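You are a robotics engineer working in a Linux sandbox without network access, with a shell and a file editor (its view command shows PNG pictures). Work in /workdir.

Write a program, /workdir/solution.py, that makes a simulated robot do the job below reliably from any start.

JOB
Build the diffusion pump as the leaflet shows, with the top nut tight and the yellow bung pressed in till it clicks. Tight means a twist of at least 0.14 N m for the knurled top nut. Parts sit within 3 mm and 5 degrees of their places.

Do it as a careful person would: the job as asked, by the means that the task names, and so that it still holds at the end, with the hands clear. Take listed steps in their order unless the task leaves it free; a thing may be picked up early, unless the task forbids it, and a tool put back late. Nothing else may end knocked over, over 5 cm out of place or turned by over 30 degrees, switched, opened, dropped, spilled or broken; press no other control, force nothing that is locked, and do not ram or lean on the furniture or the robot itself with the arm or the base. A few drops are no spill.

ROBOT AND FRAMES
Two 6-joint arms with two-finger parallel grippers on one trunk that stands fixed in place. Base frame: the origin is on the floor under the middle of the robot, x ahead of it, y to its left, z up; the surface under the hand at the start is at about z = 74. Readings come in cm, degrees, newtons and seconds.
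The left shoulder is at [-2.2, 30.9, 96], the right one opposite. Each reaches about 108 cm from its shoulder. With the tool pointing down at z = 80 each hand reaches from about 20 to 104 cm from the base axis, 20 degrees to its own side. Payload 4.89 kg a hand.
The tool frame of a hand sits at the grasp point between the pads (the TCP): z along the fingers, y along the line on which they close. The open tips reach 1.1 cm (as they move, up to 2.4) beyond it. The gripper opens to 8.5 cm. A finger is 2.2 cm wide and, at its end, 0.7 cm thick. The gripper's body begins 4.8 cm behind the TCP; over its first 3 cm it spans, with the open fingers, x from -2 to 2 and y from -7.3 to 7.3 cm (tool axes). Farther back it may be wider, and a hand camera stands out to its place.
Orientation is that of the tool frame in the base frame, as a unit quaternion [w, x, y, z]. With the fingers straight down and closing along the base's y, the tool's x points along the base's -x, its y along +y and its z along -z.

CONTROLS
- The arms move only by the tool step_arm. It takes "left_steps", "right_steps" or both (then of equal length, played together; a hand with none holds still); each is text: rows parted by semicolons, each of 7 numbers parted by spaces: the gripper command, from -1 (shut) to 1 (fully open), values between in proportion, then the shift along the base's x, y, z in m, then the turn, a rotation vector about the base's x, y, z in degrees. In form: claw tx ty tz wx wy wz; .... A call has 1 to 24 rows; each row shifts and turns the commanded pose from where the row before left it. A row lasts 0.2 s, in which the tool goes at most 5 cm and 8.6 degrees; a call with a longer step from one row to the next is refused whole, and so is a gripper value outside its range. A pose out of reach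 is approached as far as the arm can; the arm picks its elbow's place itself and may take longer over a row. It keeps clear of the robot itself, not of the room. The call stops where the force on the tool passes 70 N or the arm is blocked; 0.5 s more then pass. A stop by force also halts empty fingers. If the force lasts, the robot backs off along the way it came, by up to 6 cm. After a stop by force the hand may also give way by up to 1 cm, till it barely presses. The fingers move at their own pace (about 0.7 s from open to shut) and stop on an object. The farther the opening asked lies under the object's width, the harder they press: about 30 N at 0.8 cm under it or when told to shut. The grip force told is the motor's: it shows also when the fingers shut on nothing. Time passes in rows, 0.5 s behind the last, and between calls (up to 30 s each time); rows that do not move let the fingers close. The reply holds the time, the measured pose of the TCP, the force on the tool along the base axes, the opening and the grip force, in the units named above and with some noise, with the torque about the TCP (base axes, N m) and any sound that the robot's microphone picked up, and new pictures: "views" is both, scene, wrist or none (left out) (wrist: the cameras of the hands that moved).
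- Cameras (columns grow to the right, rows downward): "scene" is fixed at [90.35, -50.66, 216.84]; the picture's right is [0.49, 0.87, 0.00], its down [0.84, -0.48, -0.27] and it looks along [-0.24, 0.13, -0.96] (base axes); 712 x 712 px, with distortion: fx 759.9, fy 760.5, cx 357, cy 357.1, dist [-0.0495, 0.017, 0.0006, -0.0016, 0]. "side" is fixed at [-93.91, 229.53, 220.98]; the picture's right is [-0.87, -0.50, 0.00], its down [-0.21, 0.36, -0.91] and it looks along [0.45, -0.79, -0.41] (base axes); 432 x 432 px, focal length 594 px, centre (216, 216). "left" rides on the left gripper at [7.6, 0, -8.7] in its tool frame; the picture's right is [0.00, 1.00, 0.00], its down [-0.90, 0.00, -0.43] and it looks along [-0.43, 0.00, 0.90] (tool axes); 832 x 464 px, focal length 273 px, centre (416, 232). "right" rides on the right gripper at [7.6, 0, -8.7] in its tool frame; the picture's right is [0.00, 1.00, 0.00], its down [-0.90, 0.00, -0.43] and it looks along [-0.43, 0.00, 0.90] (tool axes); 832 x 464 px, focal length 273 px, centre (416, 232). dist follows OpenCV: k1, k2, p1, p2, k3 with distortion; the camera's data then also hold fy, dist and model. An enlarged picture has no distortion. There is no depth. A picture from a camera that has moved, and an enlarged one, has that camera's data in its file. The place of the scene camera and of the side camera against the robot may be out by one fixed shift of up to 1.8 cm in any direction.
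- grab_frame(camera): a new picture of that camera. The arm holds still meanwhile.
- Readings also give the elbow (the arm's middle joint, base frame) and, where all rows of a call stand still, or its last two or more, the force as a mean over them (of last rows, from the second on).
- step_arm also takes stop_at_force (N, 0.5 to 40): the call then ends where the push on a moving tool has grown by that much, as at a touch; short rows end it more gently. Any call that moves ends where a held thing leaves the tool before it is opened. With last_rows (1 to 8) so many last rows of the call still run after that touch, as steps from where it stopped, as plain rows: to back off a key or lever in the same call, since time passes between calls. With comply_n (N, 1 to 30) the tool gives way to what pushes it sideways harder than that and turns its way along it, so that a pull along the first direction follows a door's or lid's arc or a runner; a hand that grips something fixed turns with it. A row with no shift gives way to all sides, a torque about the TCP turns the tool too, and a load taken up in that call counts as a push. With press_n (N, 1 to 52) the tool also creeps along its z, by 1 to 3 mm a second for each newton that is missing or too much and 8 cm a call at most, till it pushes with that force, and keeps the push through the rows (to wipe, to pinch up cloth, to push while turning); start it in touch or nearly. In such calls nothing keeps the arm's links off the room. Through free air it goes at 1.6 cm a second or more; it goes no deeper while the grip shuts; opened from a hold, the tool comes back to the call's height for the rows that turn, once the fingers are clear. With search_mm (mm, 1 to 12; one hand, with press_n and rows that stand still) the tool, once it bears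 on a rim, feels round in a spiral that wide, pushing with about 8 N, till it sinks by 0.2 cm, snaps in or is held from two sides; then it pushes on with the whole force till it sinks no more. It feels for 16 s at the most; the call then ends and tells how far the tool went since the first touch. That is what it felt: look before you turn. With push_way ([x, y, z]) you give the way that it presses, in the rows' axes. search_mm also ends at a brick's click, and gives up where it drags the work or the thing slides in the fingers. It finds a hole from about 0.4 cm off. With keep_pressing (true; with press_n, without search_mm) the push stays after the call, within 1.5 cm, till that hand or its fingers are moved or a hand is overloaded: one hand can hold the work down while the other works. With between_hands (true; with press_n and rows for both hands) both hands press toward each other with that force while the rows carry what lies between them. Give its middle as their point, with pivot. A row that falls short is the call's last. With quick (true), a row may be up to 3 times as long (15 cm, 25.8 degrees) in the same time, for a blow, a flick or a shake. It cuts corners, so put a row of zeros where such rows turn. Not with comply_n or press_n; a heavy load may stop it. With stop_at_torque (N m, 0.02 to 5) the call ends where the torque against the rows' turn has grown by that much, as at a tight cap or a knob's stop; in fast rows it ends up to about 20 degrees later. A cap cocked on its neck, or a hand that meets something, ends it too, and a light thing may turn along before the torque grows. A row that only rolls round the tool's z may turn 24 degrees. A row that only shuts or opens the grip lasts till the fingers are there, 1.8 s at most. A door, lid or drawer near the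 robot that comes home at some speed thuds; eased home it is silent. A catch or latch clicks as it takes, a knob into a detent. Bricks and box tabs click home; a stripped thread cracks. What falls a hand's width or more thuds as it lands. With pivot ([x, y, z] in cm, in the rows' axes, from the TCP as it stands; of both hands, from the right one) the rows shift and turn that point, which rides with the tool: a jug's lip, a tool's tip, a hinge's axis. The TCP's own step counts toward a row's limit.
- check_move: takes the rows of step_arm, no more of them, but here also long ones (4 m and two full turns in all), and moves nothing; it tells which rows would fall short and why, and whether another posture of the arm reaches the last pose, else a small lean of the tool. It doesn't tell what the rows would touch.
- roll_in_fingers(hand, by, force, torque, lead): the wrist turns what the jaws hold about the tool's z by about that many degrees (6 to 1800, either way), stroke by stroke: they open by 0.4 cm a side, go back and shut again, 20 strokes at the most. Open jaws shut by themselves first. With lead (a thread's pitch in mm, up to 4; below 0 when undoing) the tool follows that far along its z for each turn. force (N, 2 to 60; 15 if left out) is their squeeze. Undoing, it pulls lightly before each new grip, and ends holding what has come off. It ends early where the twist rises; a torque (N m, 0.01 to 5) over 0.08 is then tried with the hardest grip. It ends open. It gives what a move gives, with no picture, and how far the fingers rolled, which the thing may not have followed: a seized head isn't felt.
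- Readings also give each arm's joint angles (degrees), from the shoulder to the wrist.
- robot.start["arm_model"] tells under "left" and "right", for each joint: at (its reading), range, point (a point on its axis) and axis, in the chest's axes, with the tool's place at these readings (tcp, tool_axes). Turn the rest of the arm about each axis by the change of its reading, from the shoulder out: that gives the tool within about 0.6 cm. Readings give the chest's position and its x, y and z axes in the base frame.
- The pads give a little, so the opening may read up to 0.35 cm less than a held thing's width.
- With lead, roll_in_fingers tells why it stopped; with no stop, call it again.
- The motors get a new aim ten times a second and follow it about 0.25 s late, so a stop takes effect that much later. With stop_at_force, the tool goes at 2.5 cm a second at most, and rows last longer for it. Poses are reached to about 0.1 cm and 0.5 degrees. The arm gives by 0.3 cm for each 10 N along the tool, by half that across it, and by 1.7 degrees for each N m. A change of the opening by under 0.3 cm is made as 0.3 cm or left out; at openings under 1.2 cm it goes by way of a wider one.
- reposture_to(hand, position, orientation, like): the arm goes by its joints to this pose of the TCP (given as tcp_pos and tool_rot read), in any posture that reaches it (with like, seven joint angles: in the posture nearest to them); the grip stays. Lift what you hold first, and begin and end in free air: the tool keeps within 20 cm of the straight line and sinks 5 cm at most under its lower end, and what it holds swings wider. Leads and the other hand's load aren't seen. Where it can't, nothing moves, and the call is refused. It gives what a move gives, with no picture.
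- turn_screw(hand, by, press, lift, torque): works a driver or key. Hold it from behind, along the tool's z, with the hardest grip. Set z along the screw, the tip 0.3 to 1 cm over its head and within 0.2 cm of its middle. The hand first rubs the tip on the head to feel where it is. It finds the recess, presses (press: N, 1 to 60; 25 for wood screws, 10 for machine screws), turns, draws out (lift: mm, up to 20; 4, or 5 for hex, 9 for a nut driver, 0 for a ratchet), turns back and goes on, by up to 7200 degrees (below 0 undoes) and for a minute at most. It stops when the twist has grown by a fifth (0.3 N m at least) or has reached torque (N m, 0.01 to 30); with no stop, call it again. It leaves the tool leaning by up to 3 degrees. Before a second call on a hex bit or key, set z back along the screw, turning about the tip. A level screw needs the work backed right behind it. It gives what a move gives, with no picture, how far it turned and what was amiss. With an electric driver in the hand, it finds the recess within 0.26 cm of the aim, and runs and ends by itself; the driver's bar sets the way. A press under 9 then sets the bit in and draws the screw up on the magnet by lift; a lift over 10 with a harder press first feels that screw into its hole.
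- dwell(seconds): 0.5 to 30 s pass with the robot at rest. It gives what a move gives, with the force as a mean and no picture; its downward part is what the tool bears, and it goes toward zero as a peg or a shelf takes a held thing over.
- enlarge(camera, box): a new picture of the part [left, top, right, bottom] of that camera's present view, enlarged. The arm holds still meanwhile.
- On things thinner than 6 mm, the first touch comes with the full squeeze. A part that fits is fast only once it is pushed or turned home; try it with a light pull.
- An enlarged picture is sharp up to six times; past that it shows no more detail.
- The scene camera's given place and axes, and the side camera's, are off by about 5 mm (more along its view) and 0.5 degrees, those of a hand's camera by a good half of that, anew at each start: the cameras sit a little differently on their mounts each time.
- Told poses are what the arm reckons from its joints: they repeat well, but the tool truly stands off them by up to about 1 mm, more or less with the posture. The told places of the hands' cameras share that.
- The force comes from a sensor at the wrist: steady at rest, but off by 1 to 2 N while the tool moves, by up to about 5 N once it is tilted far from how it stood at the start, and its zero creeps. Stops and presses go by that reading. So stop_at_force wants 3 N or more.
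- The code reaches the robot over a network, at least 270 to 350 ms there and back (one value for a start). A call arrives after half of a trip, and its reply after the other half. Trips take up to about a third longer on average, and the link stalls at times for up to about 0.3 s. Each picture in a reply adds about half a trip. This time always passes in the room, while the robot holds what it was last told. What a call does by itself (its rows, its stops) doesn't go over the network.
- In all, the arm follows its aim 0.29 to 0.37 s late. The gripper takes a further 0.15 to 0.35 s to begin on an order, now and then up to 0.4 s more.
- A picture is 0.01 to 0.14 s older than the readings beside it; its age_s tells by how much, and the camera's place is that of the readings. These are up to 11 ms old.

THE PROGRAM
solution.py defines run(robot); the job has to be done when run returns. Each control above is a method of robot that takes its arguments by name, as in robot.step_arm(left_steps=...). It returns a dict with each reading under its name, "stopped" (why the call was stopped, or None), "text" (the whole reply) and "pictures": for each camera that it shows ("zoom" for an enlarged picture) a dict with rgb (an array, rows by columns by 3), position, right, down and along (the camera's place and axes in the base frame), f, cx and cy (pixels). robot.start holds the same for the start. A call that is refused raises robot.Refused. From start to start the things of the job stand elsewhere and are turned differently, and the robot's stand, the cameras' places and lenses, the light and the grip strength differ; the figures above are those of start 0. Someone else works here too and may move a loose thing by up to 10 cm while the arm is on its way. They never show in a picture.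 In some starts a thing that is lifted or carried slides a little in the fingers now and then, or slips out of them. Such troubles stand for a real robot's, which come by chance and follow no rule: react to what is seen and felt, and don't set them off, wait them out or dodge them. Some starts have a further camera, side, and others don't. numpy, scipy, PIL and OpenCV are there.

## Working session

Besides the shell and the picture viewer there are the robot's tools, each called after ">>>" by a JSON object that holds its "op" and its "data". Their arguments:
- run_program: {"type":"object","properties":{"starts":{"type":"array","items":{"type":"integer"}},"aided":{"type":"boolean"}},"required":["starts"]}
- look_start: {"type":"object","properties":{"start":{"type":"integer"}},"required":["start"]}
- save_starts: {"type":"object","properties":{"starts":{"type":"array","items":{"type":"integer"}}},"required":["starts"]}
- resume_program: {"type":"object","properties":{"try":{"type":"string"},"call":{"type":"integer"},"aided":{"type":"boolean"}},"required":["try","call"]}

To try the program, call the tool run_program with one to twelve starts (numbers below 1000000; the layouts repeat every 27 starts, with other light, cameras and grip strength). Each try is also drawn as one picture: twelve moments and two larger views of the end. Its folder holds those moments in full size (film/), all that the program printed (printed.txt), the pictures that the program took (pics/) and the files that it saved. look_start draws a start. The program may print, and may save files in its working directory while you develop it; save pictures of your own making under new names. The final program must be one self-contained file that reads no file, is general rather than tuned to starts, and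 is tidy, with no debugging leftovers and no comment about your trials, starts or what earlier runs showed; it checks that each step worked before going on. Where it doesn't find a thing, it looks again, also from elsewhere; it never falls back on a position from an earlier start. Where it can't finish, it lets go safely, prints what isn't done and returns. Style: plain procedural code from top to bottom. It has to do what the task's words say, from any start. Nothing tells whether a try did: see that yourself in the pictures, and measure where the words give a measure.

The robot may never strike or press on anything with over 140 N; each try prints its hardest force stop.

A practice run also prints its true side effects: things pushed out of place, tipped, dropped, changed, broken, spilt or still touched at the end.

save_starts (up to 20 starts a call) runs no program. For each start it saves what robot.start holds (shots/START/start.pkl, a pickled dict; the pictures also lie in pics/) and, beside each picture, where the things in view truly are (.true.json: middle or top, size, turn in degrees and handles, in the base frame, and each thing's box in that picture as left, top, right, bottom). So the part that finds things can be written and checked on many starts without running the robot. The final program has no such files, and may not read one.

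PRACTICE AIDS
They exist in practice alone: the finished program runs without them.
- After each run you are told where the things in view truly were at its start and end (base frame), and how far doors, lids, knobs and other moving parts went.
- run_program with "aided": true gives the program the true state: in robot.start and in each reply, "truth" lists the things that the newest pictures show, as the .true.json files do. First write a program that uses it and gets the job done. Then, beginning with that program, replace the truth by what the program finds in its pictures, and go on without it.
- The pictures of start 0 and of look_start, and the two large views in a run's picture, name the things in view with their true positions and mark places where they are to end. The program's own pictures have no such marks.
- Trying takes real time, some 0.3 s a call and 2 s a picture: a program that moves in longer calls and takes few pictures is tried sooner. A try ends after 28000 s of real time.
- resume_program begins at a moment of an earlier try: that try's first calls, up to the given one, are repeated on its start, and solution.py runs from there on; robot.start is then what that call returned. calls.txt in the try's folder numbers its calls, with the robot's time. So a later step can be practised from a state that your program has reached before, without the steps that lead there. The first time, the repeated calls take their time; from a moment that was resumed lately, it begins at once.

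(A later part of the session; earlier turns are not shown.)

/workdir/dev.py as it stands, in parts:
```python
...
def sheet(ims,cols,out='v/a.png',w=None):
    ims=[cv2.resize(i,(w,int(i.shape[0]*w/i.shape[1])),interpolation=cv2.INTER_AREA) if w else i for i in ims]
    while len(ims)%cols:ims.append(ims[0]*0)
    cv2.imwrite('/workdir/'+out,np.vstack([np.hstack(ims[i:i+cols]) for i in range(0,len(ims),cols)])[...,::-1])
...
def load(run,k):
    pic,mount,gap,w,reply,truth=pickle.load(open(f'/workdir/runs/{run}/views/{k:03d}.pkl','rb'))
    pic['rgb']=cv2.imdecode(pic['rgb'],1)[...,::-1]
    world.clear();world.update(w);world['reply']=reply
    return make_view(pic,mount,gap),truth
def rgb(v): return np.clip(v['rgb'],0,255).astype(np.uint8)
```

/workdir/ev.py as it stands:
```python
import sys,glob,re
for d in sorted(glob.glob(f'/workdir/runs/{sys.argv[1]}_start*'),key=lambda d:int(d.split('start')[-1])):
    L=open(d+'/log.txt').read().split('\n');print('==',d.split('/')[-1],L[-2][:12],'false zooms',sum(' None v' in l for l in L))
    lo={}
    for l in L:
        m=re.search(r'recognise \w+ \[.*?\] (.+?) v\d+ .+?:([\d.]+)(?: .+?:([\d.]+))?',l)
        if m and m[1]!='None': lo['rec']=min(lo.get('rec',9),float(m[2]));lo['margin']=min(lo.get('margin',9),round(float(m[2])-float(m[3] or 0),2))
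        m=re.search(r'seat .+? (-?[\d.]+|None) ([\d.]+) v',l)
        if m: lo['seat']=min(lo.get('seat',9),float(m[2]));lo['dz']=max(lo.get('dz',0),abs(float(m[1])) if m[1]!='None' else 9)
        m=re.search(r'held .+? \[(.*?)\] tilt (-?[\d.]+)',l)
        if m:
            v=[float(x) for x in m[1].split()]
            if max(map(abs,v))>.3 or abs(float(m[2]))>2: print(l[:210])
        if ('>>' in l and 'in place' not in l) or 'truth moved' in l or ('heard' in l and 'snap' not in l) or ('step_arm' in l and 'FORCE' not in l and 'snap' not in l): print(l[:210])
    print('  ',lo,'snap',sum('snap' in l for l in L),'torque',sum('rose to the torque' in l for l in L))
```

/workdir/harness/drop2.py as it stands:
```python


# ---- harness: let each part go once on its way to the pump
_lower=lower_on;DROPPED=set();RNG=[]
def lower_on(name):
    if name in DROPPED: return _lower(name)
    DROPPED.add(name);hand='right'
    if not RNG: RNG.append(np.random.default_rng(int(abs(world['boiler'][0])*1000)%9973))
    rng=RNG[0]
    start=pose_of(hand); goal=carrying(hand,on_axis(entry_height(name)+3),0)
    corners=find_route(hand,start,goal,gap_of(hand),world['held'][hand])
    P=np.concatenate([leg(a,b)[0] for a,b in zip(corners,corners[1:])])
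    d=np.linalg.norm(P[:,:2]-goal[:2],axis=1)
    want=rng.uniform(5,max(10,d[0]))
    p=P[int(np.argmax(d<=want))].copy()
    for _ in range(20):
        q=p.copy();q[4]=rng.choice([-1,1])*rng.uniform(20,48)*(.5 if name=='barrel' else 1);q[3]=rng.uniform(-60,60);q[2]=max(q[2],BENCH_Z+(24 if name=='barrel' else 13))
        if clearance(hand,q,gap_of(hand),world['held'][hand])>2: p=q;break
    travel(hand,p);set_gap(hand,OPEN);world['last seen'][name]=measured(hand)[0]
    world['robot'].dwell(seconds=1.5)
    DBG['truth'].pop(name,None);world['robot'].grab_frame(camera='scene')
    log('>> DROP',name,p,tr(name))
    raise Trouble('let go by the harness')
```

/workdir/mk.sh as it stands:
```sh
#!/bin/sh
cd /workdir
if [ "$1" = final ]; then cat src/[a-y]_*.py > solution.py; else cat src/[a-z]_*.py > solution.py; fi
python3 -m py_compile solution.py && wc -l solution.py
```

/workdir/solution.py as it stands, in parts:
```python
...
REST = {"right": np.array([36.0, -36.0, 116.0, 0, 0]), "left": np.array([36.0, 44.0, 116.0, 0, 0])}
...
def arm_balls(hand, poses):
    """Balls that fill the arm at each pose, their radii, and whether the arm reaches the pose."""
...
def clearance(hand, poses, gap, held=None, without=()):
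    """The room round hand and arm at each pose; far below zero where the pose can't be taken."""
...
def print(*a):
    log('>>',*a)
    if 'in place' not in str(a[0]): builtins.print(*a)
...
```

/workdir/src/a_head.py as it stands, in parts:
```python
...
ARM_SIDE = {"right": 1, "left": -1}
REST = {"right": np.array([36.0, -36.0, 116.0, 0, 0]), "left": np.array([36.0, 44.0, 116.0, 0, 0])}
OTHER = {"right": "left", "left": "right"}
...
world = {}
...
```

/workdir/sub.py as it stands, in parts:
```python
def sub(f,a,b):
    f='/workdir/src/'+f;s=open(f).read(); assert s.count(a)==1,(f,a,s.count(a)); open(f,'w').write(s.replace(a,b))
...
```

```bash
cd /workdir && cat dev.py && python3 ev.py 016 && cat > t21.py <<'E'
from dev import *
import solution as S
import glob
d='016_start1'
k=len(glob.glob(f'runs/{d}/views/*.pkl'))
load(d,k)
for h in ('right','left'):
    p=S.REST[h]
    print(h,S.clearance(h,[p],8.5), S.arm_balls(h,p[None])[2])
    for dx in (0,2,4,6,8):
        print(dx,S.clearance(h,[p+[dx,0,0,0,0]],8.5), S.arm_balls(h,(p+[dx,0,0,0,0])[None])[2])
E
python3 t21.py
```

```text
import glob,pickle,numpy as np,cv2,time
np.set_printoptions(precision=3,suppress=True,linewidth=200)
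exec(''.join(open(f).read() for f in sorted(glob.glob('/workdir/src/[a-y]_*.py'))))
def draw(view,name,place,im=None,col=(255,0,255)):
    if im is None:
        im=np.clip(view['rgb'],0,255).astype(np.uint8);im[view['open']==0]//=2
    P,_,_=outline(name,place,view['eye'])
    for u in project(view,P+place[0]): cv2.circle(im,tuple(np.round(u).astype(int)),1,col,-1)
    return im
def sheet(ims,cols,out='v/a.png',w=None):
    ims=[cv2.resize(i,(w,int(i.shape[0]*w/i.shape[1])),interpolation=cv2.INTER_AREA) if w else i for i in ims]
    while len(ims)%cols:ims.append(ims[0]*0)
    cv2.imwrite('/workdir/'+out,np.vstack([np.hstack(ims[i:i+cols]) for i in range(0,len(ims),cols)])[...,::-1])
NM={'splash plate':'splash plate','large chimney':'large chimney','large jet skirt':'large skirt','medium chimney':'medium chimney','medium jet skirt':'medium skirt','small chimney':'small chimney','small jet skirt':'small skirt','copper cold cap':'cold cap','pump barrel':'barrel','knurled top nut':'top nut','inlet bung':'bung'}
def load(run,k):
    pic,mount,gap,w,reply,truth=pickle.load(open(f'/workdir/runs/{run}/views/{k:03d}.pkl','rb'))
    pic['rgb']=cv2.imdecode(pic['rgb'],1)[...,::-1]
    world.clear();world.update(w);world['reply']=reply
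    return make_view(pic,mount,gap),truth
def rgb(v): return np.clip(v['rgb'],0,255).astype(np.uint8)
== 016_start1 [284 732] >> false zooms 1
[284 732] >> The hands could not be withdrawn: there is no room for the arm where it should go.
   {'rec': 0.65, 'margin': 0.34, 'seat': 0.55, 'dz': 0.15} snap 1 torque 1Traceback (most recent call last):
  File "/workdir/t21.py", line 9, in <module>
    print(h,S.clearance(h,[p],8.5), S.arm_balls(h,p[None])[2])
            ~~~~~~~~~~~^^^^^^^^^^^
  File "/workdir/solution.py", line 617, in clearance
    room[possible] = (free_space(balls[possible], without) - radii).min(1)
                      ~~~~~~~~~~^^^^^^^^^^^^^^^^^^^^^^^^^^
  File "/workdir/solution.py", line 552, in free_space
    x, y, z = np.moveaxis(to_frame(world["bench"], points), -1, 0)
                                   ~~~~~^^^^^^^^^
KeyError: 'bench'
```

```bash
cd /workdir && cat > t21.py <<'E'
from dev import *
for d in ['016_start1']+[x.split('/')[-1] for x in sorted(glob.glob('runs/01[345]_start*'))]:
    k=len(glob.glob(f'runs/{d}/views/*.pkl'))
    load(d,k)
    print(d,world['bench'])
    for h in ('right','left'):
        p=REST[h]
        print('  ',h,[ (round(float(clearance(h,[p+[dx,0,0,0,0]],8.5)[0]),1)) for dx in (0,2,4,6,8)], arm_balls(h,p[None])[2])
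E
python3 t21.py
```

```text
016_start1 [ 29.9  -94.05   0.3 ]
   right [-99.0, 6.7, 7.3, 7.4, 7.6] [False]
   left [-99.0, 60.2, 58.2, 56.2, 54.2] [False]
013_start10 [ 34.9  -93.95   0.3 ]
   right [-99.0, 5.3, 5.5, 6.0, 6.5] [False]
   left [-99.0, 57.6, 57.8, 57.9, 58.0] [False]
013_start11 [ 25.05 -94.05   0.3 ]
   right [-99.0, 8.1, 8.2, 8.5, 8.5] [False]
   left [-99.0, 55.3, 53.3, 51.3, 49.3] [False]
013_start5 [ 30.   -98.85   0.3 ]
   right [-99.0, 11.1, 11.8, 12.1, 12.3] [False]
   left [-99.0, 60.2, 58.2, 56.2, 54.2] [False]
014_start0 [ 25.   -94.05   0.3 ]
   right [-99.0, 8.1, 8.2, 8.5, 8.5] [False]
   left [-99.0, 55.3, 53.3, 51.3, 49.3] [False]
014_start13 [ 30.05 -98.9    0.3 ]
   right [-99.0, 11.2, 11.8, 12.1, 12.3] [False]
   left [-99.0, 57.6, 57.7, 56.3, 54.3] [False]
014_start3 [ 34.55 -93.9    0.  ]
   right [-99.0, 5.2, 5.4, 6.0, 6.5] [False]
   left [-99.0, 65.5, 63.5, 61.5, 59.5] [False]
014_start8 [ 43.   -93.75  -0.7 ]
   right [-99.0, 4.8, 4.6, 4.5, 4.4] [False]
   left [-99.0, 70.1, 69.8, 68.7, 67.7] [False]
015_start1 [ 30.   -94.05   0.3 ]
   right [-99.0, 6.7, 7.2, 7.3, 7.6] [False]
   left [-99.0, 56.5, 56.7, 56.3, 54.3] [False]
015_start13 [ 30.05 -98.9    0.3 ]
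   right [-99.0, 11.2, 11.8, 12.1, 12.3] [False]
   left [-99.0, 57.6, 57.7, 56.3, 54.3] [False]
015_start2 [ 24.95 -93.85   0.3 ]
   right [-99.0, 7.9, 8.1, 8.3, 8.3] [False]
   left [-99.0, 41.0, 41.1, 41.3, 41.4] [False]
015_start4 [ 29.55 -93.7    0.  ]
   right [-99.0, 6.5, 6.9, 7.0, 7.2] [False]
   left [-99.0, 48.1, 48.2, 48.4, 48.6] [False]
015_start6 [ 24.75 -94.05   0.  ]
   right [-99.0, 8.0, 8.2, 8.4, 8.5] [False]
   left [-99.0, 55.8, 53.8, 51.8, 49.8] [False]
015_start7 [ 35.   -93.95   0.3 ]
   right [-99.0, 5.3, 5.4, 6.0, 6.5] [False]
   left [-99.0, 47.9, 47.0, 46.1, 45.4] [False]
```

```bash
cd /workdir && python3 - <<'E'
from sub import *
sub('a_head','np.array([36.0, -36.0, 116.0, 0, 0]), "left": np.array([36.0, 44.0, 116.0, 0, 0])','np.array([38.0, -36.0, 116.0, 0, 0]), "left": np.array([38.0, 44.0, 116.0, 0, 0])')
E
grep -n "^REST" src/a_head.py; cat sub.py; ./mk.sh; cat harness/drop2.py >> solution.py
```

```text
103:REST = {"right": np.array([36.0, -36.0, 116.0, 0, 0]), "left": np.array([36.0, 44.0, 116.0, 0, 0])}
def sub(f,a,b):
    f='/workdir/src/'+f;s=open(f).read(); assert s.count(a)==1,(f,a,s.count(a)); open(f,'w').write(s.replace(a,b))
def replace_def(f,name,nxt,new):
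    f='/workdir/src/'+f;s=open(f).read();i=s.index('def '+name+'(');j=s.index('def '+nxt+'(') if nxt else len(s)
    open(f,'w').write(s[:i]+new.strip('\n')+('\n\n\n' if nxt else '\n')+s[j:])
1739 solution.py
Traceback (most recent call last):
  File "<stdin>", line 2, in <module>
  File "/workdir/sub.py", line 2, in sub
    f='/workdir/src/'+f;s=open(f).read(); assert s.count(a)==1,(f,a,s.count(a)); open(f,'w').write(s.replace(a,b))
                          ~~~~^^^
FileNotFoundError: [Errno 2] No such file or directory: '/workdir/src/a_head'
```

```bash
cd /workdir && python3 - <<'E'
from sub import *
sub('a_head.py','np.array([36.0, -36.0, 116.0, 0, 0]), "left": np.array([36.0, 44.0, 116.0, 0, 0])','np.array([38.0, -36.0, 116.0, 0, 0]), "left": np.array([38.0, 44.0, 116.0, 0, 0])')
E
grep -n "^REST" src/a_head.py; ./mk.sh; cat harness/drop2.py >> solution.py
```

```text
103:REST = {"right": np.array([38.0, -36.0, 116.0, 0, 0]), "left": np.array([38.0, 44.0, 116.0, 0, 0])}
1739 solution.py
```

>>> {"op": "run_program", "data": {"starts": [1,6,7,13,2,4], "aided": true}}

```text
start 1: the program ran to its end; ended at 1392 s after 586 calls; force stops 0; side effects: dp small skirt on the floor; dp medium skirt was dropped, not set down; dp splash was dropped, not set down; dp large skirt was dropped, not set down; dp large chimney was dropped, not set down; picture: runs/017_start1/film.png
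truly, at the start (base frame, cm): splash plate middle [77.9, -2.3, 74.4], turned 65.0 degrees; large chimney middle [50.8, -27.1, 75.2], turned 12.0 degrees; large jet skirt middle [63.7, -45.9, 74.7], turned -16.0 degrees; medium chimney middle [68.3, -6.7, 75.1], turned 163.0 degrees; medium jet skirt middle [79.7, -48.8, 74.7], turned -47.0 degrees; small chimney middle [62.6, -2.9, 75.0], turned 103.0 degrees; small jet skirt middle [65.5, -54.1, 74.7], turned -63.0 degrees; copper cold cap middle [81.2, -69.4, 74.8], turned -46.0 degrees; pump barrel middle [67.5, -17.6, 80.2], turned -167.0 degrees; knurled top nut middle [52.9, -45.1, 74.6], turned 170.0 degrees; inlet bung middle [80.7, -37.6, 75.2], turned 142.0 degrees
truly, at the end (base frame, cm): splash plate middle [71.6, -30.9, 77.8], turned 113.0 degrees; large chimney middle [71.6, -31.0, 79.5], turned 32.0 degrees; large jet skirt middle [71.6, -30.9, 80.5], turned 71.0 degrees; medium chimney middle [71.6, -31.0, 82.4], turned 160.0 degrees; medium jet skirt middle [71.7, -31.0, 83.3], turned -19.0 degrees; small chimney middle [71.6, -30.9, 85.1], turned -99.0 degrees; small jet skirt middle [3.9, -22.0, 0.7], turned 123.0 degrees; copper cold cap middle [81.2, -69.4, 74.8], turned -46.0 degrees; pump barrel middle [71.7, -15.9, 80.2], turned -152.0 degrees; knurled top nut middle [52.9, -45.1, 74.6], turned 170.0 degrees; inlet bung middle [80.7, -37.6, 75.2], turned 142.0 degrees
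splash plate: let go by the harness
large chimney: let go by the harness
large skirt: let go by the harness
medium chimney: let go by the harness
medium skirt: let go by the harness
small chimney: let go by the harness
small skirt: let go by the harness
Stopped: the small skirt could not be fitted. Not done: small skirt, top nut, cold cap, barrel, bung.
built 6 t 1392.1 views 194 real 759

start 6: the program ran to its end; ended at 1209 s after 487 calls; force stops 0; side effects: dp medium skirt on the floor; dp large skirt was dropped, not set down; dp large chimney was dropped, not set down; dp splash was dropped, not set down; dp medium skirt was dropped, not set down; picture: runs/017_start6/film.png
truly, at the start (base frame, cm): splash plate middle [48.2, -15.7, 74.4], turned 131.0 degrees; large chimney middle [61.3, 5.4, 75.2], turned -90.0 degrees; large jet skirt middle [46.0, -54.2, 74.7], turned -143.0 degrees; medium chimney middle [73.3, -42.1, 75.1], turned 99.0 degrees; medium jet skirt middle [76.0, -53.1, 74.7], turned -34.0 degrees; small chimney middle [56.8, -43.2, 75.0], turned 24.0 degrees; small jet skirt middle [92.4, -54.8, 74.7], turned 83.0 degrees; copper cold cap middle [68.3, -42.9, 74.8], turned -2.0 degrees; pump barrel middle [55.0, -24.6, 80.2], turned -8.0 degrees; knurled top nut middle [80.8, -58.9, 74.6], turned 1.0 degrees; inlet bung middle [63.8, -54.0, 75.2], turned -8.0 degrees
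truly, at the end (base frame, cm): splash plate middle [66.6, -30.9, 77.8], turned -138.0 degrees; large chimney middle [66.6, -31.0, 79.5], turned -102.0 degrees; large jet skirt middle [66.6, -31.0, 80.5], turned 99.0 degrees; medium chimney middle [66.6, -30.9, 82.4], turned 25.0 degrees; medium jet skirt middle [22.6, -64.0, 0.7], turned 124.0 degrees; small chimney middle [56.8, -43.2, 75.0], turned 24.0 degrees; small jet skirt middle [92.4, -54.8, 74.7], turned 83.0 degrees; copper cold cap middle [68.3, -43.0, 74.8], turned -2.0 degrees; pump barrel middle [51.8, -28.0, 80.2], turned -24.0 degrees; knurled top nut middle [80.4, -59.3, 74.6], turned -14.0 degrees; inlet bung middle [63.5, -59.8, 75.2], turned 15.0 degrees
splash plate: let go by the harness
large chimney: let go by the harness
large skirt: let go by the harness
medium chimney: let go by the harness
medium skirt: let go by the harness
Stopped: the medium skirt could not be fitted. Not done: medium skirt, small chimney, small skirt, top nut, cold cap, barrel, bung.
built 4 t 1208.5 views 172 real 692

start 7: the program ran to its end; ended at 2417 s after 986 calls; force stops 0; side effects: dp splash was dropped, not set down; dp large chimney was dropped, not set down; dp large skirt was dropped, not set down; dp medium skirt was dropped, not set down; dp cold cap was dropped, not set down; dp barrel was dropped, not set down; picture: runs/017_start7/film.png
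truly, at the start (base frame, cm): splash plate middle [63.3, -13.5, 74.4], turned 99.0 degrees; large chimney middle [87.2, -31.3, 75.2], turned 74.0 degrees; large jet skirt middle [100.3, -62.7, 74.7], turned -104.0 degrees; medium chimney middle [79.8, -17.5, 75.1], turned -80.0 degrees; medium jet skirt middle [59.8, -60.1, 74.7], turned -76.0 degrees; small chimney middle [75.3, 0.2, 75.0], turned 5.0 degrees; small jet skirt middle [84.8, -51.7, 74.7], turned 48.0 degrees; copper cold cap middle [73.1, -48.8, 74.8], turned 132.0 degrees; pump barrel middle [63.1, 5.0, 80.2], turned -105.0 degrees; knurled top nut middle [78.8, -54.2, 74.6], turned 53.0 degrees; inlet bung middle [71.4, -18.7, 75.2], turned -151.0 degrees; cap middle [16.7, -64.5, 92.7], turned -171.0 degrees; lab bottle middle [16.7, -64.5, 86.6], turned -171.0 degrees
truly, at the end (base frame, cm): splash plate middle [76.6, -30.9, 77.8], turned 89.0 degrees; large chimney middle [76.6, -31.0, 79.5], turned 146.0 degrees; large jet skirt middle [76.6, -30.9, 80.5], turned 135.0 degrees; medium chimney middle [76.7, -30.9, 82.4], turned 53.0 degrees; medium jet skirt middle [76.6, -31.0, 83.3], turned -62.0 degrees; small chimney middle [76.6, -30.9, 85.1], turned -66.0 degrees; small jet skirt middle [76.6, -30.9, 85.9], turned -30.0 degrees; copper cold cap middle [76.6, -30.9, 87.5], turned -171.0 degrees; pump barrel middle [74.5, 9.8, 77.3], turned 29.0 degrees; inlet bung middle [71.5, -16.7, 75.2], turned -166.0 degrees; cap middle [16.7, -64.5, 92.7], turned -171.0 degrees
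splash plate: let go by the harness
large chimney: let go by the harness
solution.py:358: RuntimeWarning: invalid value encountered in divide
  return (near * seen) @ weights / np.maximum(seen @ weights, 0.7 * weights.sum())
large skirt: let go by the harness
medium chimney: the medium chimney slipped out of the fingers
medium chimney: let go by the harness
medium skirt: let go by the harness
small chimney: the small chimney slipped out of the fingers
small chimney: let go by the harness
small skirt: let go by the harness
small skirt: it is caught under something
top nut: let go by the harness
cold cap: let go by the harness
barrel: let go by the harness
barrel: it is not where it was
barrel: it is not where it was
barrel: it does not keep its place
barrel: it does not keep its place
barrel: it does not keep its place
barrel: it does not keep its place
barrel: it does not keep its place
barrel: it does not keep its place
barrel: it does not keep its place
barrel: it does not keep its place
barrel: it does not keep its place
barrel: it does not keep its place
barrel: it does not keep its place
barrel: it does not keep its place
Stopped: the barrel could not be fitted. Not done: barrel, bung.
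built 9 t 2416.6 views 313 real 1165

start 13: the program ran to its end; ended at 2630 s after 1068 calls; force stops 0; side effects: dp large chimney was dropped, not set down; dp large skirt was dropped, not set down; dp splash was dropped, not set down; picture: runs/017_start13/film.png
truly, at the start (base frame, cm): splash plate middle [75.3, -19.7, 74.4], turned -171.0 degrees; large chimney middle [83.2, -36.8, 75.2], turned 28.0 degrees; large jet skirt middle [52.2, -35.6, 74.7], turned 31.0 degrees; medium chimney middle [91.5, -3.0, 75.1], turned 124.0 degrees; medium jet skirt middle [59.5, -26.6, 74.7], turned -5.0 degrees; small chimney middle [77.2, -27.4, 75.0], turned 0.0 degrees; small jet skirt middle [72.6, -47.6, 74.7], turned -4.0 degrees; copper cold cap middle [68.6, -74.9, 74.8], turned -136.0 degrees; pump barrel middle [57.6, -18.1, 80.2], turned -121.0 degrees; knurled top nut middle [76.4, -55.6, 74.6], turned -124.0 degrees; inlet bung middle [51.5, -57.5, 75.2], turned -119.0 degrees; cap middle [11.7, -69.5, 92.7], turned -171.0 degrees
truly, at the end (base frame, cm): splash plate middle [71.7, -36.0, 77.8], turned 18.0 degrees; large chimney middle [71.6, -36.0, 79.5], turned 6.0 degrees; large jet skirt middle [71.7, -36.0, 80.5], turned -18.0 degrees; medium chimney middle [67.9, -32.8, 75.8], turned 139.0 degrees; medium jet skirt middle [59.5, -26.6, 74.7], turned -5.0 degrees; small chimney middle [77.2, -27.4, 75.0], turned 0.0 degrees; small jet skirt middle [72.6, -47.6, 74.7], turned -4.0 degrees; copper cold cap middle [68.6, -74.9, 74.8], turned -136.0 degrees; pump barrel middle [71.7, -21.0, 80.2], turned -136.0 degrees; knurled top nut middle [76.4, -55.6, 74.6], turned -124.0 degrees; inlet bung middle [51.5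, -57.5, 75.2], turned -119.0 degrees
splash plate: the fingers shut to 0.0 cm, which is not its width
splash plate: let go by the harness
large chimney: let go by the harness
large skirt: let go by the harness
medium chimney: the medium chimney slipped out of the fingers
medium chimney: let go by the harness
medium chimney: it is not where it was
medium chimney: it is not where it was
medium chimney: it is not where it was
medium chimney: it is not where it was
medium chimney: it is not where it was
medium chimney: the fingers shut to 2.2 cm, which is not its width
medium chimney: the fingers shut to 2.2 cm, which is not its width
medium chimney: the fingers shut to 2.2 cm, which is not its width
medium chimney: it is not where it was
medium chimney: the fingers shut to 2.2 cm, which is not its width
medium chimney: it is not where it was
Stopped: the medium chimney could not be fitted. Not done: medium chimney, medium skirt, small chimney, small skirt, top nut, cold cap, barrel, bung.
built 3 t 2629.5 views 437 real 1330

start 2: the program ran to its end; ended at 1602 s after 675 calls; force stops 0; side effects: dp medium skirt was dropped, not set down; dp large skirt was dropped, not set down; dp splash was dropped, not set down; dp cold cap was dropped, not set down; dp large chimney was dropped, not set down; dp barrel was dropped, not set down; picture: runs/017_start2/film.png
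truly, at the start (base frame, cm): splash plate middle [73.4, -40.9, 74.4], turned -3.0 degrees; large chimney middle [57.1, -19.4, 75.2], turned -104.0 degrees; large jet skirt middle [64.1, -47.2, 74.7], turned -164.0 degrees; medium chimney middle [55.5, -27.7, 75.1], turned 99.0 degrees; medium jet skirt middle [63.6, -73.2, 74.7], turned -107.0 degrees; small chimney middle [67.2, 5.1, 75.0], turned 85.0 degrees; small jet skirt middle [76.6, -28.3, 74.7], turned 68.0 degrees; copper cold cap middle [87.4, -57.6, 74.8], turned 152.0 degrees; pump barrel middle [50.5, -1.2, 80.2], turned 35.0 degrees; knurled top nut middle [49.8, -30.3, 74.6], turned -130.0 degrees; inlet bung middle [57.3, -57.3, 75.2], turned -20.0 degrees
truly, at the end (base frame, cm): splash plate middle [66.6, -31.0, 77.8], turned 24.0 degrees; large chimney middle [66.6, -30.9, 79.5], turned 46.0 degrees; large jet skirt middle [66.6, -30.9, 80.5], turned 176.0 degrees; medium chimney middle [66.6, -30.9, 82.4], turned -149.0 degrees; medium jet skirt middle [66.6, -30.9, 83.3], turned 2.0 degrees; small chimney middle [66.6, -30.9, 85.1], turned -116.0 degrees; copper cold cap middle [66.7, -30.9, 87.5], turned 135.0 degrees; pump barrel middle [66.6, -31.0, 83.6], turned -3.0 degrees; knurled top nut middle [66.6, -31.0, 87.3], turned 132.0 degrees; inlet bung middle [66.6, -31.0, 90.3], turned 5.0 degrees
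splash plate: let go by the harness
large chimney: let go by the harness
large skirt: let go by the harness
medium chimney: let go by the harness
medium skirt: let go by the harness
small chimney: let go by the harness
small skirt: let go by the harness
top nut: let go by the harness
cold cap: let go by the harness
barrel: let go by the harness
bung: let go by the harness
bung: it is not where it was
built 11 t 1602.3 views 152 real 841

start 4: the program ran to its end; ended at 5350 s after 802 calls; force stops 0; side effects: dp splash was dropped, not set down; dp large chimney was dropped, not set down; dp large skirt was dropped, not set down; dp medium skirt was dropped, not set down; picture: runs/017_start4/film.png
truly, at the start (base frame, cm): splash plate middle [73.9, -11.5, 74.4], turned 129.0 degrees; large chimney middle [80.3, 0.6, 75.2], turned 160.0 degrees; large jet skirt middle [76.3, -59.5, 74.7], turned -142.0 degrees; medium chimney middle [57.7, -37.4, 75.1], turned -93.0 degrees; medium jet skirt middle [79.0, -72.2, 74.7], turned 109.0 degrees; small chimney middle [64.8, -17.2, 75.0], turned 13.0 degrees; small jet skirt middle [66.9, -47.6, 74.7], turned 91.0 degrees; copper cold cap middle [78.6, -44.7, 74.8], turned -114.0 degrees; pump barrel middle [56.6, -5.2, 80.2], turned 107.0 degrees; knurled top nut middle [60.2, -57.0, 74.6], turned -7.0 degrees; inlet bung middle [64.6, -39.2, 75.2], turned 108.0 degrees; cap middle [11.7, -64.5, 92.7], turned -171.0 degrees
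truly, at the end (base frame, cm): splash plate middle [71.6, -31.0, 77.8], turned 168.0 degrees; large chimney middle [71.6, -30.9, 79.5], turned 34.0 degrees; large jet skirt middle [71.7, -31.0, 80.5], turned -80.0 degrees; medium chimney middle [71.6, -30.9, 82.4], turned 171.0 degrees; medium jet skirt middle [71.6, -31.0, 83.3], turned 72.0 degrees; small chimney middle [71.6, -31.0, 85.1], turned 178.0 degrees; small jet skirt middle [71.6, -31.0, 85.9], turned 82.0 degrees; copper cold cap middle [78.6, -44.7, 74.8], turned -114.0 degrees; pump barrel middle [56.6, -5.2, 80.2], turned 107.0 degrees; knurled top nut middle [71.6, -31.0, 87.3], turned -78.0 degrees; inlet bung middle [64.6, -39.2, 75.2], turned 108.0 degrees
splash plate: let go by the harness
splash plate: caught 5.0 cm too high
large chimney: let go by the harness
large skirt: let go by the harness
medium chimney: let go by the harness
medium skirt: let go by the harness
small chimney: let go by the harness
small skirt: let go by the harness
top nut: let go by the harness
top nut: it did not come tight
top nut: it did not come tight
top nut: it did not come tight
top nut: it did not come tight
top nut: it did not come tight
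top nut: it did not come tight
top nut: it did not come tight
top nut: it did not come tight
top nut: it did not come tight
top nut: it did not come tight
top nut: it did not come tight
top nut: it did not come tight
top nut: it did not come tight
top nut: it did not come tight
Stopped: the top nut could not be fitted. Not done: top nut, cold cap, barrel, bung.
built 7 t 5350.2 views 161 real 4693
```

```bash
cd /workdir && grep -n "top nut\|roll_in" runs/017_start4/log.txt | cut -c1-330 | head -50
```

```text
9:[20 36]   recognise right [ 64.52 -39.15  75.2 ] bung v11 bung:0.91 small chimney:0.41 top nut:0.32 [ 64.6  -39.06  75.2 ] [0. 0. 1.] TRUE [64.6, -39.2, 75.2] 0
10:[21 36]   recognise right [ 76.13 -58.94  75.2 ] large skirt v12 large skirt:0.87 top nut:0.29 splash plate:0.29 [ 76.34 -59.38  74.75] [0. 0. 1.] TRUE [76.3, -59.5, 74.7] 0
11:[22 36]   recognise right [ 73.83 -11.48  75.2 ] splash plate v13 splash plate:0.75 top nut:0.29 large skirt:0.28 [ 73.87 -11.37  74.45] [0. 0. 1.] TRUE [73.9, -11.5, 74.4] 0
12:[23 36]   recognise right [80.84  1.87 75.2 ] large chimney v14 large chimney:0.75 medium skirt:0.45 top nut:0.31 [80.26  0.89 75.2 ] [0. 0. 1.] TRUE [80.3, 0.6, 75.2] 0
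17:[28 36]   recognise right [ 60.18 -56.86  75.2 ] top nut v19 top nut:0.76 small chimney:0.29 medium chimney:0.28 [ 60.14 -56.89  74.6 ] [0. 0. 1.] TRUE [60.2, -57.0, 74.6] 0
22:[34 52]   recognise right [ 73.87 -11.37  74.45] splash plate v23 splash plate:0.76 small chimney:0.35 top nut:0.34 [ 73.85 -11.46  74.45] [0. 0. 1.] TRUE [73.9, -11.5, 74.4] 0
28:[47 80]   recognise right [ 73.05 -20.81  75.2 ] splash plate v25 splash plate:0.8 top nut:0.35 large skirt:0.35 [ 73.12 -20.77  74.45] [0. 0. 1.] TRUE [73.2, -20.9, 74.4] 0
31:[51 86]   recognise right [ 73.12 -20.77  74.45] splash plate v27 splash plate:0.74 small chimney:0.35 top nut:0.33 [ 73.11 -20.76  74.45] [0. 0. 1.] TRUE [73.2, -20.9, 74.4] 0
42:[78 145]   recognise right [80.26  0.89 75.2 ] large chimney v32 large chimney:0.77 small chimney:0.31 top nut:0.28 [80.22  0.73 75.2 ] [0. 0. 1.] TRUE [80.3, 0.6, 75.2] 0
48:[91 170]   recognise right [89.04  0.79 75.2 ] large chimney v34 large chimney:0.8 medium skirt:0.44 top nut:0.35 [88.08  0.77 75.2 ] [0. 0. 1.] TRUE [88.2, 0.7, 75.2] 180
51:[95 177]   recognise right [88.08  0.77 75.2 ] large chimney v36 large chimney:0.81 medium chimney:0.31 top nut:0.3 [88.03  0.8  75.2 ] [0. 0. 1.] TRUE [88.2, 0.7, 75.2] 180
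66:[134 259]   recognise right [ 65.34 -43.91  75.2 ] None v43 medium chimney:0.27 top nut:0.17 small chimney:0.16
67:[135 259]   recognise right [ 76.34 -59.38  74.75] large skirt v44 large skirt:0.82 top nut:0.32 small skirt:0.27 [ 76.28 -59.36  74.75] [0. 0. 1.] TRUE [76.3, -59.5, 74.7] 0
73:[148 288]   recognise right [ 70.12 -51.26  75.2 ] large skirt v46 large skirt:0.88 top nut:0.22 small chimney:0.21 [ 70.18 -51.3   74.75] [0. 0. 1.] TRUE [70.2, -51.4, 74.7] 0
77:[153 294]   recognise right [ 70.18 -51.3   74.75] large skirt v49 large skirt:0.81 top nut:0.31 small skirt:0.29 [ 70.15 -51.28  74.75] [0. 0. 1.] TRUE [70.2, -51.4, 74.7] 0
85:[174 338]   recognise right [ 57.69 -37.26  75.1 ] medium chimney v53 medium chimney:0.81 small chimney:0.32 top nut:0.26 [ 57.65 -37.28  75.1 ] [0. 0. 1.] TRUE [57.7, -37.4, 75.1] 0
91:[187 366]   recognise right [ 51.06 -27.04  75.2 ] medium chimney v55 medium chimney:0.7 small skirt:0.33 top nut:0.31 [ 51.03 -27.27  75.1 ] [0. 0. 1.] TRUE [51.1, -27.4, 75.1] 0
94:[191 372]   recognise right [ 51.03 -27.27  75.1 ] medium chimney v57 medium chimney:0.75 small chimney:0.3 top nut:0.28 [ 51.  -27.3  75.1] [0. 0. 1.] TRUE [51.1, -27.4, 75.1] 0
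131:[289 601]   recognise right [ 64.77 -17.07  75.  ] small chimney v74 small chimney:0.67 small skirt:0.26 top nut:0.24 [ 64.74 -17.07  75.  ] [0. 0. 1.] TRUE [64.8, -17.2, 75.0] 0
137:[302 629]   recognise right [ 64.59 -11.65  75.2 ] small chimney v76 small chimney:0.66 small chimney:0.19 top nut:0.18 [ 64.53 -11.68  74.84] [-0.93 -0.37 -0.  ] TRUE [64.6, -11.8, 74.9] 90
140:[306 636]   recognise right [ 64.53 -11.68  74.84] small chimney v78 small chimney:0.58 top nut:0.13 small skirt:0.13 [ 64.52 -11.7   74.84] [-0.93 -0.37  0.  ] TRUE [64.6, -11.8, 74.9] 90
147:[327 685]   recognise right [ 68.66 -18.65  74.84] small chimney v81 small chimney:0.68 top nut:0.12 cold cap:0.12 [ 68.66 -18.62  74.84] [ 0.26  0.97 -0.  ] TRUE [68.7, -18.7, 74.9] 90
154:[345 729]   recognise right [ 71.66 -18.63  75.  ] small chimney v84 small chimney:0.7 small skirt:0.29 top nut:0.25 [ 71.55 -18.53  75.  ] [0. 0. 1.] TRUE [71.6, -18.6, 75.0] 0
163:[365 772]   recognise right [ 66.84 -47.45  74.75] small skirt v88 small skirt:0.86 cold cap:0.45 top nut:0.23 [ 66.86 -47.4   74.75] [0. 0. 1.] TRUE [66.9, -47.5, 74.7] 0
169:[378 799]   recognise right [ 78.23 -59.11  75.2 ] small skirt v90 small skirt:0.81 top nut:0.51 small skirt:0.39 [ 78.17 -59.    74.75] [ 0. -0. -1.] TRUE [78.1, -59.2, 74.7] 180
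172:[382 806]   recognise right [ 67.5  -42.85  75.2 ] None v92 top nut:0.19 cold cap:0.18 small skirt:0.14
173:[383 806]   recognise right [ 78.17 -59.    74.75] small skirt v93 small skirt:0.83 top nut:0.42 cold cap:0.3 [ 78.1  -59.03  74.75] [ 0. -0. -1.] TRUE [78.1, -59.2, 74.7] 180
184:[422 914]   recognise right [ 68.66 -18.65  74.75] small skirt v97 small skirt:0.91 cold cap:0.46 top nut:0.24 [ 68.55 -18.93  74.75] [0. 0. 1.] TRUE [68.6, -19.1, 74.7] 0
191:[440 954] grip top nut (np.float64(35.36317065253992), 'right', array([ 60.14, -56.89,  76.62,   0.  ,   0.  ]), np.float64(4.6))
192:[440 954] grip top nut (np.float64(35.36317065253992), 'right', array([ 60.14, -56.89,  76.62,   0.  ,   0.  ]), np.float64(4.6))
193:[444 959]   recognise right [ 60.14 -56.89  74.6 ] top nut v101 top nut:0.74 top nut:0.24 bung:0.19 [ 60.13 -56.87  74.6 ] [0. 0. 1.] TRUE [60.2, -57.0, 74.6] 0
194:[448 971]   shut right top nut [ 60.11 -56.88  76.67   0.11   0.  ] 2.16 (array([-0.02, -0.  ,  2.66]), array([ 0.,  0., -1.]))
196:[454 981] >> DROP top nut [ 61.43 -53.76  88.8   39.15 -47.31] TRUE [57.1, -63.4, 75.0] 90
197:[454 981] >> top nut: let go by the harness
199:[457 987]   recognise right [ 57.18 -63.49  75.2 ] top nut v103 top nut:0.66 top nut:0.29 bung:0.17 [ 57.06 -63.29  75.02] [ 0.5  -0.86  0.  ] TRUE [57.1, -63.4, 75.0] 90
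200:[457 987] grip top nut (np.float64(217.28272338491544), 'right', array([ 57.86, -62.95,  76.82,  22.83, -30.  ]), np.float64(3.5999999999999996))
201:[457 987] grip top nut (np.float64(217.28272338491544), 'right', array([ 57.86, -62.95,  76.82,  22.83, -30.  ]), np.float64(3.5999999999999996))
202:[457 987] grip top nut (np.float64(88.46727661508456), 'right', array([ 56.13, -61.7 ,  76.64, -59.67,  45.  ]), np.float64(4.6))
203:[461 995]   recognise right [ 57.06 -63.29  75.02] top nut v105 top nut:0.66 top nut:0.17 cold cap:0.08 [ 56.97 -63.19  75.02] [-0.5   0.87  0.  ] TRUE [57.1, -63.4, 75.0] 90
204:[465 1006]   shut right top nut [ 56.05 -61.6   76.63 -59.69  45.08] 2.21 (array([-0.56, -0.  ,  2.86]), array([ 0.71,  0.  , -0.71]))
205:[471 1022]   held top nut [-0.53  0.05  0.24] tilt -44.9 v106 top nut:0.76 top nut:0.8 top nut:0.81 mid [ 63.01 -51.06  83.51] TRUE [63.0, -51.1, 83.2] 180 gap 2.21
208:[476 1034] grip top nut (np.float64(0.0), 'right', array([ 59.8 , -45.69,  76.62,   0.  ,   0.  ]), np.float64(4.6))
209:[476 1034] grip top nut (np.float64(0.0), 'right', array([ 59.8 , -45.69,  76.62,   0.  ,   0.  ]), np.float64(4.6))
210:[482 1045]   recognise right [ 59.8  -45.69  74.6 ] top nut v108 top nut:0.74 bung:0.19 top nut:0.16 [ 59.73 -45.64  74.6 ] [0. 0. 1.] TRUE [59.8, -45.8, 74.6] 180
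211:[486 1056]   shut right top nut [ 59.72 -45.63  76.59   0.11   0.11] 2.16 (array([-0.05, -0.  ,  2.57]), array([ 0.,  0., -1.]))
212:[490 1063]   held top nut [-0.01  0.05 -0.05] tilt -0.2 v109 top nut:0.74 top nut:0.78 top nut:0.38 mid [ 71.54 -30.76  91.38] TRUE [71.6, -30.9, 91.4] 180 gap 2.16
213:[493 1070]   lowered top nut [ 71.56 -30.83  87.04] 87.3 [-0.6, -0.6, -0.5]
214:[498 1197]     roll_in_fingers the grip shut on nothing [] [71.41, -30.75, 90.24] [-0.9, 0.7, -0.8] [-0.12, -0.15, -0.02] 0.0
215:[499 1264]     roll_in_fingers the jaws are shut, and hold nothing [] [71.41, -30.75, 90.25] [-0.9, 0.8, -0.7] [-0.13, -0.14, -0.02] 0.0
216:[500 1266]     roll_in_fingers the jaws are shut, and hold nothing [] [71.41, -30.75, 90.24] [-0.7, 0.7, -0.7] [-0.12, -0.12, -0.02] 0.0
```

```bash
cd /workdir && sed -n 205,260p runs/017_start4/log.txt | cut -c1-330; sed -n 485,512p runs/017_start4/calls.txt | cut -c1-260; grep -h "roll_in\|lowered top nut" runs/01[3-6]_start*/log.txt | cut -c1-250 | head -60
```

```text
[471 1022]   held top nut [-0.53  0.05  0.24] tilt -44.9 v106 top nut:0.76 top nut:0.8 top nut:0.81 mid [ 63.01 -51.06  83.51] TRUE [63.0, -51.1, 83.2] 180 gap 2.21
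[474 1027]     step_arm stopped in row 11 (right hand): FORCE [] [60.61, -47.17, 76.7] [-0.9, 0.2, 0.0] [0.02, -0.17, -0.1] 2.21
[476 1034] >> set down right [ 63.74 -52.6   83.04 -60.08 -45.05]
[476 1034] grip top nut (np.float64(0.0), 'right', array([ 59.8 , -45.69,  76.62,   0.  ,   0.  ]), np.float64(4.6))
[476 1034] grip top nut (np.float64(0.0), 'right', array([ 59.8 , -45.69,  76.62,   0.  ,   0.  ]), np.float64(4.6))
[482 1045]   recognise right [ 59.8  -45.69  74.6 ] top nut v108 top nut:0.74 bung:0.19 top nut:0.16 [ 59.73 -45.64  74.6 ] [0. 0. 1.] TRUE [59.8, -45.8, 74.6] 180
[486 1056]   shut right top nut [ 59.72 -45.63  76.59   0.11   0.11] 2.16 (array([-0.05, -0.  ,  2.57]), array([ 0.,  0., -1.]))
[490 1063]   held top nut [-0.01  0.05 -0.05] tilt -0.2 v109 top nut:0.74 top nut:0.78 top nut:0.38 mid [ 71.54 -30.76  91.38] TRUE [71.6, -30.9, 91.4] 180 gap 2.16
[493 1070]   lowered top nut [ 71.56 -30.83  87.04] 87.3 [-0.6, -0.6, -0.5]
[498 1197]     roll_in_fingers the grip shut on nothing [] [71.41, -30.75, 90.24] [-0.9, 0.7, -0.8] [-0.12, -0.15, -0.02] 0.0
[499 1264]     roll_in_fingers the jaws are shut, and hold nothing [] [71.41, -30.75, 90.25] [-0.9, 0.8, -0.7] [-0.13, -0.14, -0.02] 0.0
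[500 1266]     roll_in_fingers the jaws are shut, and hold nothing [] [71.41, -30.75, 90.24] [-0.7, 0.7, -0.7] [-0.12, -0.12, -0.02] 0.0
[501 1269]     roll_in_fingers the jaws are shut, and hold nothing [] [71.41, -30.75, 90.25] [-0.8, 0.8, -0.9] [-0.13, -0.15, -0.02] 0.0
[504 1277] >> top nut: it did not come tight
[505 1280] look [ 71.61 -30.85 102.86  -0.11   0.23] True
[506 1280]   seat top nut 0.1 0.79 v110  TRUE [71.6, -31.0, 87.3] 180
[506 1280] grip top nut (np.float64(0.0), 'right', array([ 71.57, -30.84,  89.52,   0.  ,   0.  ]), np.float64(4.6))
[506 1280] grip top nut (np.float64(0.0), 'right', array([ 71.57, -30.84,  89.52,   0.  ,   0.  ]), np.float64(4.6))
[510 1284]   recognise right [ 56.68 -12.98  75.2 ] None v112 cold cap:0.19 top nut:0.14 bung:0.08
[511 1284]   recognise right [ 71.57 -30.84  87.4 ] top nut v113 top nut:0.66 bung:0.29 cold cap:0.25 [ 71.46 -30.84  87.4 ] [0. 0. 1.] TRUE [71.6, -31.0, 87.3] 180
[515 1296]   shut right top nut [ 71.45 -30.88  89.51  -0.    -0.23] 2.16 (array([-0.04, -0.  ,  2.7 ]), array([ 0.01,  0.  , -1.  ]))
[523 1607]     roll_in_fingers the jaws are shut, and hold nothing [] [71.6, -30.92, 90.26] [-0.4, 0.7, -0.3] [-0.09, -0.1, -0.04] 0.0
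[526 1616] >> top nut: it did not come tight
[528 1623] look [ 71.61 -30.84 102.88   0.23   0.  ] True
[529 1623]   seat top nut 0.1 0.76 v114  TRUE [71.6, -31.0, 87.3] 180
[529 1623] grip top nut (np.float64(0.0), 'right', array([ 71.57, -30.84,  89.52,   0.  ,   0.  ]), np.float64(4.6))
[529 1623] grip top nut (np.float64(0.0), 'right', array([ 71.57, -30.84,  89.52,   0.  ,   0.  ]), np.float64(4.6))
[533 1627]   recognise right [ 56.86 -13.24  75.2 ] None v116 cold cap:0.19 top nut:0.13 bung:0.06
[534 1627]   recognise right [ 71.57 -30.84  87.4 ] top nut v117 top nut:0.73 cold cap:0.28 bung:0.19 [ 71.52 -30.81  87.4 ] [0. 0. 1.] TRUE [71.6, -31.0, 87.3] 180
[538 1639]   shut right top nut [ 71.48 -30.86  89.51  -0.     0.34] 2.13 (array([-0.02,  0.  ,  2.7 ]), array([-0.01, -0.  , -1.  ]))
[546 1956]     roll_in_fingers the jaws are shut, and hold nothing [] [71.36, -30.84, 90.27] [-0.8, -0.1, 0.0] [-0.01, -0.19, -0.03] 0.0
[549 1965] >> top nut: it did not come tight
[551 1972] look [ 71.57 -30.83 102.96  -0.    -0.23] True
[552 1972]   seat top nut 0.05 0.77 v118  TRUE [71.7, -31.0, 87.3] 180
[552 1972] grip top nut (np.float64(0.0), 'right', array([ 71.57, -30.84,  89.47,   0.  ,   0.  ]), np.float64(4.6))
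[552 1972] grip top nut (np.float64(0.0), 'right', array([ 71.57, -30.84,  89.47,   0.  ,   0.  ]), np.float64(4.6))
[556 1976]   recognise right [ 56.96 -13.38  75.2 ] None v120 cold cap:0.21 top nut:0.15 bung:0.11
[557 1976]   recognise right [ 71.57 -30.84  87.35] top nut v121 top nut:0.71 cold cap:0.27 bung:0.25 [ 71.57 -30.86  87.35] [0. 0. 1.] TRUE [71.7, -31.0, 87.3] 180
[561 1988]   shut right top nut [ 71.5  -30.9   89.48   0.12   0.34] 2.16 (array([-0.05,  0.  ,  2.71]), array([-0.01,  0.  , -1.  ]))
[572 2375] >> top nut: it did not come tight
[574 2382] look [ 71.53 -30.86 102.94  -0.     0.11] True
[575 2382]   seat top nut 0.2 0.73 v122  TRUE [71.6, -31.0, 87.3] 180
[575 2382] grip top nut (np.float64(0.0), 'right', array([ 71.57, -30.84,  89.62,   0.  ,   0.  ]), np.float64(4.6))
[575 2382] grip top nut (np.float64(0.0), 'right', array([ 71.57, -30.84,  89.62,   0.  ,   0.  ]), np.float64(4.6))
[579 2386]   recognise right [ 56.86 -13.23  75.2 ] None v124 cold cap:0.16 top nut:0.11 bung:0.08
[580 2386]   recognise right [ 71.57 -30.84  87.5 ] top nut v125 top nut:0.79 bung:0.3 cold cap:0.27 [ 71.49 -30.82  87.5 ] [0. 0. 1.] TRUE [71.6, -31.0, 87.3] 180
[584 2398]   shut right top nut [ 71.51 -30.84  89.61  -0.11   0.  ] 2.16 (array([ 0.05, -0.  ,  2.7 ]), array([-0.,  0., -1.]))
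[591 2650]     roll_in_fingers the jaws are shut, and hold nothing [] [71.42, -30.82, 90.27] [-1.1, -0.6, 0.1] [0.1, -0.23, -0.01] 0.0
[592 2653]     roll_in_fingers the jaws are shut, and hold nothing [] [71.42, -30.82, 90.26] [-0.8, -0.7, 0.0] [0.09, -0.16, 0.0] 0.0
[595 2662] >> top nut: it did not come tight
[597 2669] look [ 71.59 -30.79 102.89  -0.11   0.23] True
[598 2669]   seat top nut 0.2 0.8 v126  TRUE [71.6, -31.0, 87.3] 180
[598 2669] grip top nut (np.float64(0.0), 'right', array([ 71.57, -30.84,  89.62,   0.  ,   0.  ]), np.float64(4.6))
[598 2669] grip top nut (np.float64(0.0), 'right', array([ 71.57, -30.84,  89.62,   0.  ,   0.  ]), np.float64(4.6))
[602 2673]   recognise right [ 56.84 -13.2   75.2 ] None v128 cold cap:0.18 top nut:0.13 bung:0.09
[603 2673]   recognise right [ 71.57 -30.84  87.5 ] top nut v129 top nut:0.7 cold cap:0.25 top nut:0.23 [ 71.46 -30.85  87.5 ] [0. 0. 1.] TRUE [71.6, -31.0, 87.3] 180
485 1053.8 s step_arm
486 1056.0 s step_arm
487 1058.1 s step_arm
488 1060.2 s step_arm
489 1062.9 s step_arm
490 1063.3 s enlarge
491 1065.3 s step_arm
492 1068.8 s step_arm
493 1070.2 s step_arm
494 1072.3 s step_arm
495 1073.6 s step_arm
496 1136.8 s roll_in_fingers
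497 1197.1 s roll_in_fingers
498 1264.0 s roll_in_fingers
499 1266.5 s roll_in_fingers
500 1268.9 s roll_in_fingers
501 1271.3 s roll_in_fingers
502 1273.4 s step_arm
503 1275.0 s step_arm
504 1277.3 s step_arm
505 1279.5 s step_arm
506 1279.8 s enlarge
507 1282.2 s step_arm
508 1283.8 s step_arm
509 1284.1 s grab_frame
510 1284.8 s enlarge
511 1285.5 s enlarge
512 1287.1 s step_arm
[214 422]   lowered top nut [ 71.57 -35.96  87.28] 87.3 [-0.8, -0.1, 1.1]
[219 554]     roll_in_fingers the twist at the wrist rose to the torque asked for [] [71.6, -35.97, 89.34] [-1.0, 0.0, 0.2] [-0.01, -0.16, 0.02] 3.31
[620 1339]   lowered top nut [ 76.6  -30.91  87.28] 87.3 [0.4, -0.7, 0.9]
[625 1469]     roll_in_fingers the twist at the wrist rose to the torque asked for [] [76.61, -30.94, 89.26] [0.3, -0.4, 0.8] [0.05, 0.06, 0.02] 3.19
[208 424]   lowered top nut [ 71.57 -30.99  87.31] 87.3 [0.8, 1.0, -0.4]
[213 554]     roll_in_fingers the twist at the wrist rose to the torque asked for [] [71.61, -30.96, 89.38] [1.3, 0.2, -0.1] [0.0, 0.21, 0.0] 3.16
```

```bash
cd /workdir && cat > t22.py <<'E'
from dev import *
ims=[]
for k in (101,108,105,106,32,36,34,109):
    v,t=load('017_start4',k); ims.append(rgb(v)[:,150:-150])
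sheet(ims,4,'v/a.png',w=480)
E
python3 t22.py; grep -h "recognise.*splash plate v.*TRUE.* 180" runs/*/log.txt | head -3 | cut -c1-200;  grep -l "recognise.*splash plate v.*TRUE.* 180" runs/*/log.txt
```

```text
[62 110]   recognise right [ 63.5  -30.36  75.2 ] splash plate v35 splash plate:0.79 large skirt:0.4 small chimney:0.34 [ 63.46 -30.4   74.45] [0. 0. 1.] TRUE [63.4, -30.4, 74.4] 180
[66 116]   recognise right [ 63.46 -30.4   74.45] splash plate v37 splash plate:0.75 small chimney:0.34 top nut:0.33 [ 63.4  -30.34  74.45] [0. 0. 1.] TRUE [63.4, -30.4, 74.4] 180
[46 80]   recognise right [ 85.84 -17.91  75.2 ] splash plate v24 splash plate:0.84 large skirt:0.45 top nut:0.34 [ 85.95 -17.92  74.45] [0. 0. 1.] TRUE [86.0, -18.0, 74.4] 180
runs/014_start13/log.txt
runs/014_start3/log.txt
runs/015_start13/log.txt
runs/015_start2/log.txt
runs/015_start4/log.txt
runs/015_start6/log.txt
runs/017_start13/log.txt
```

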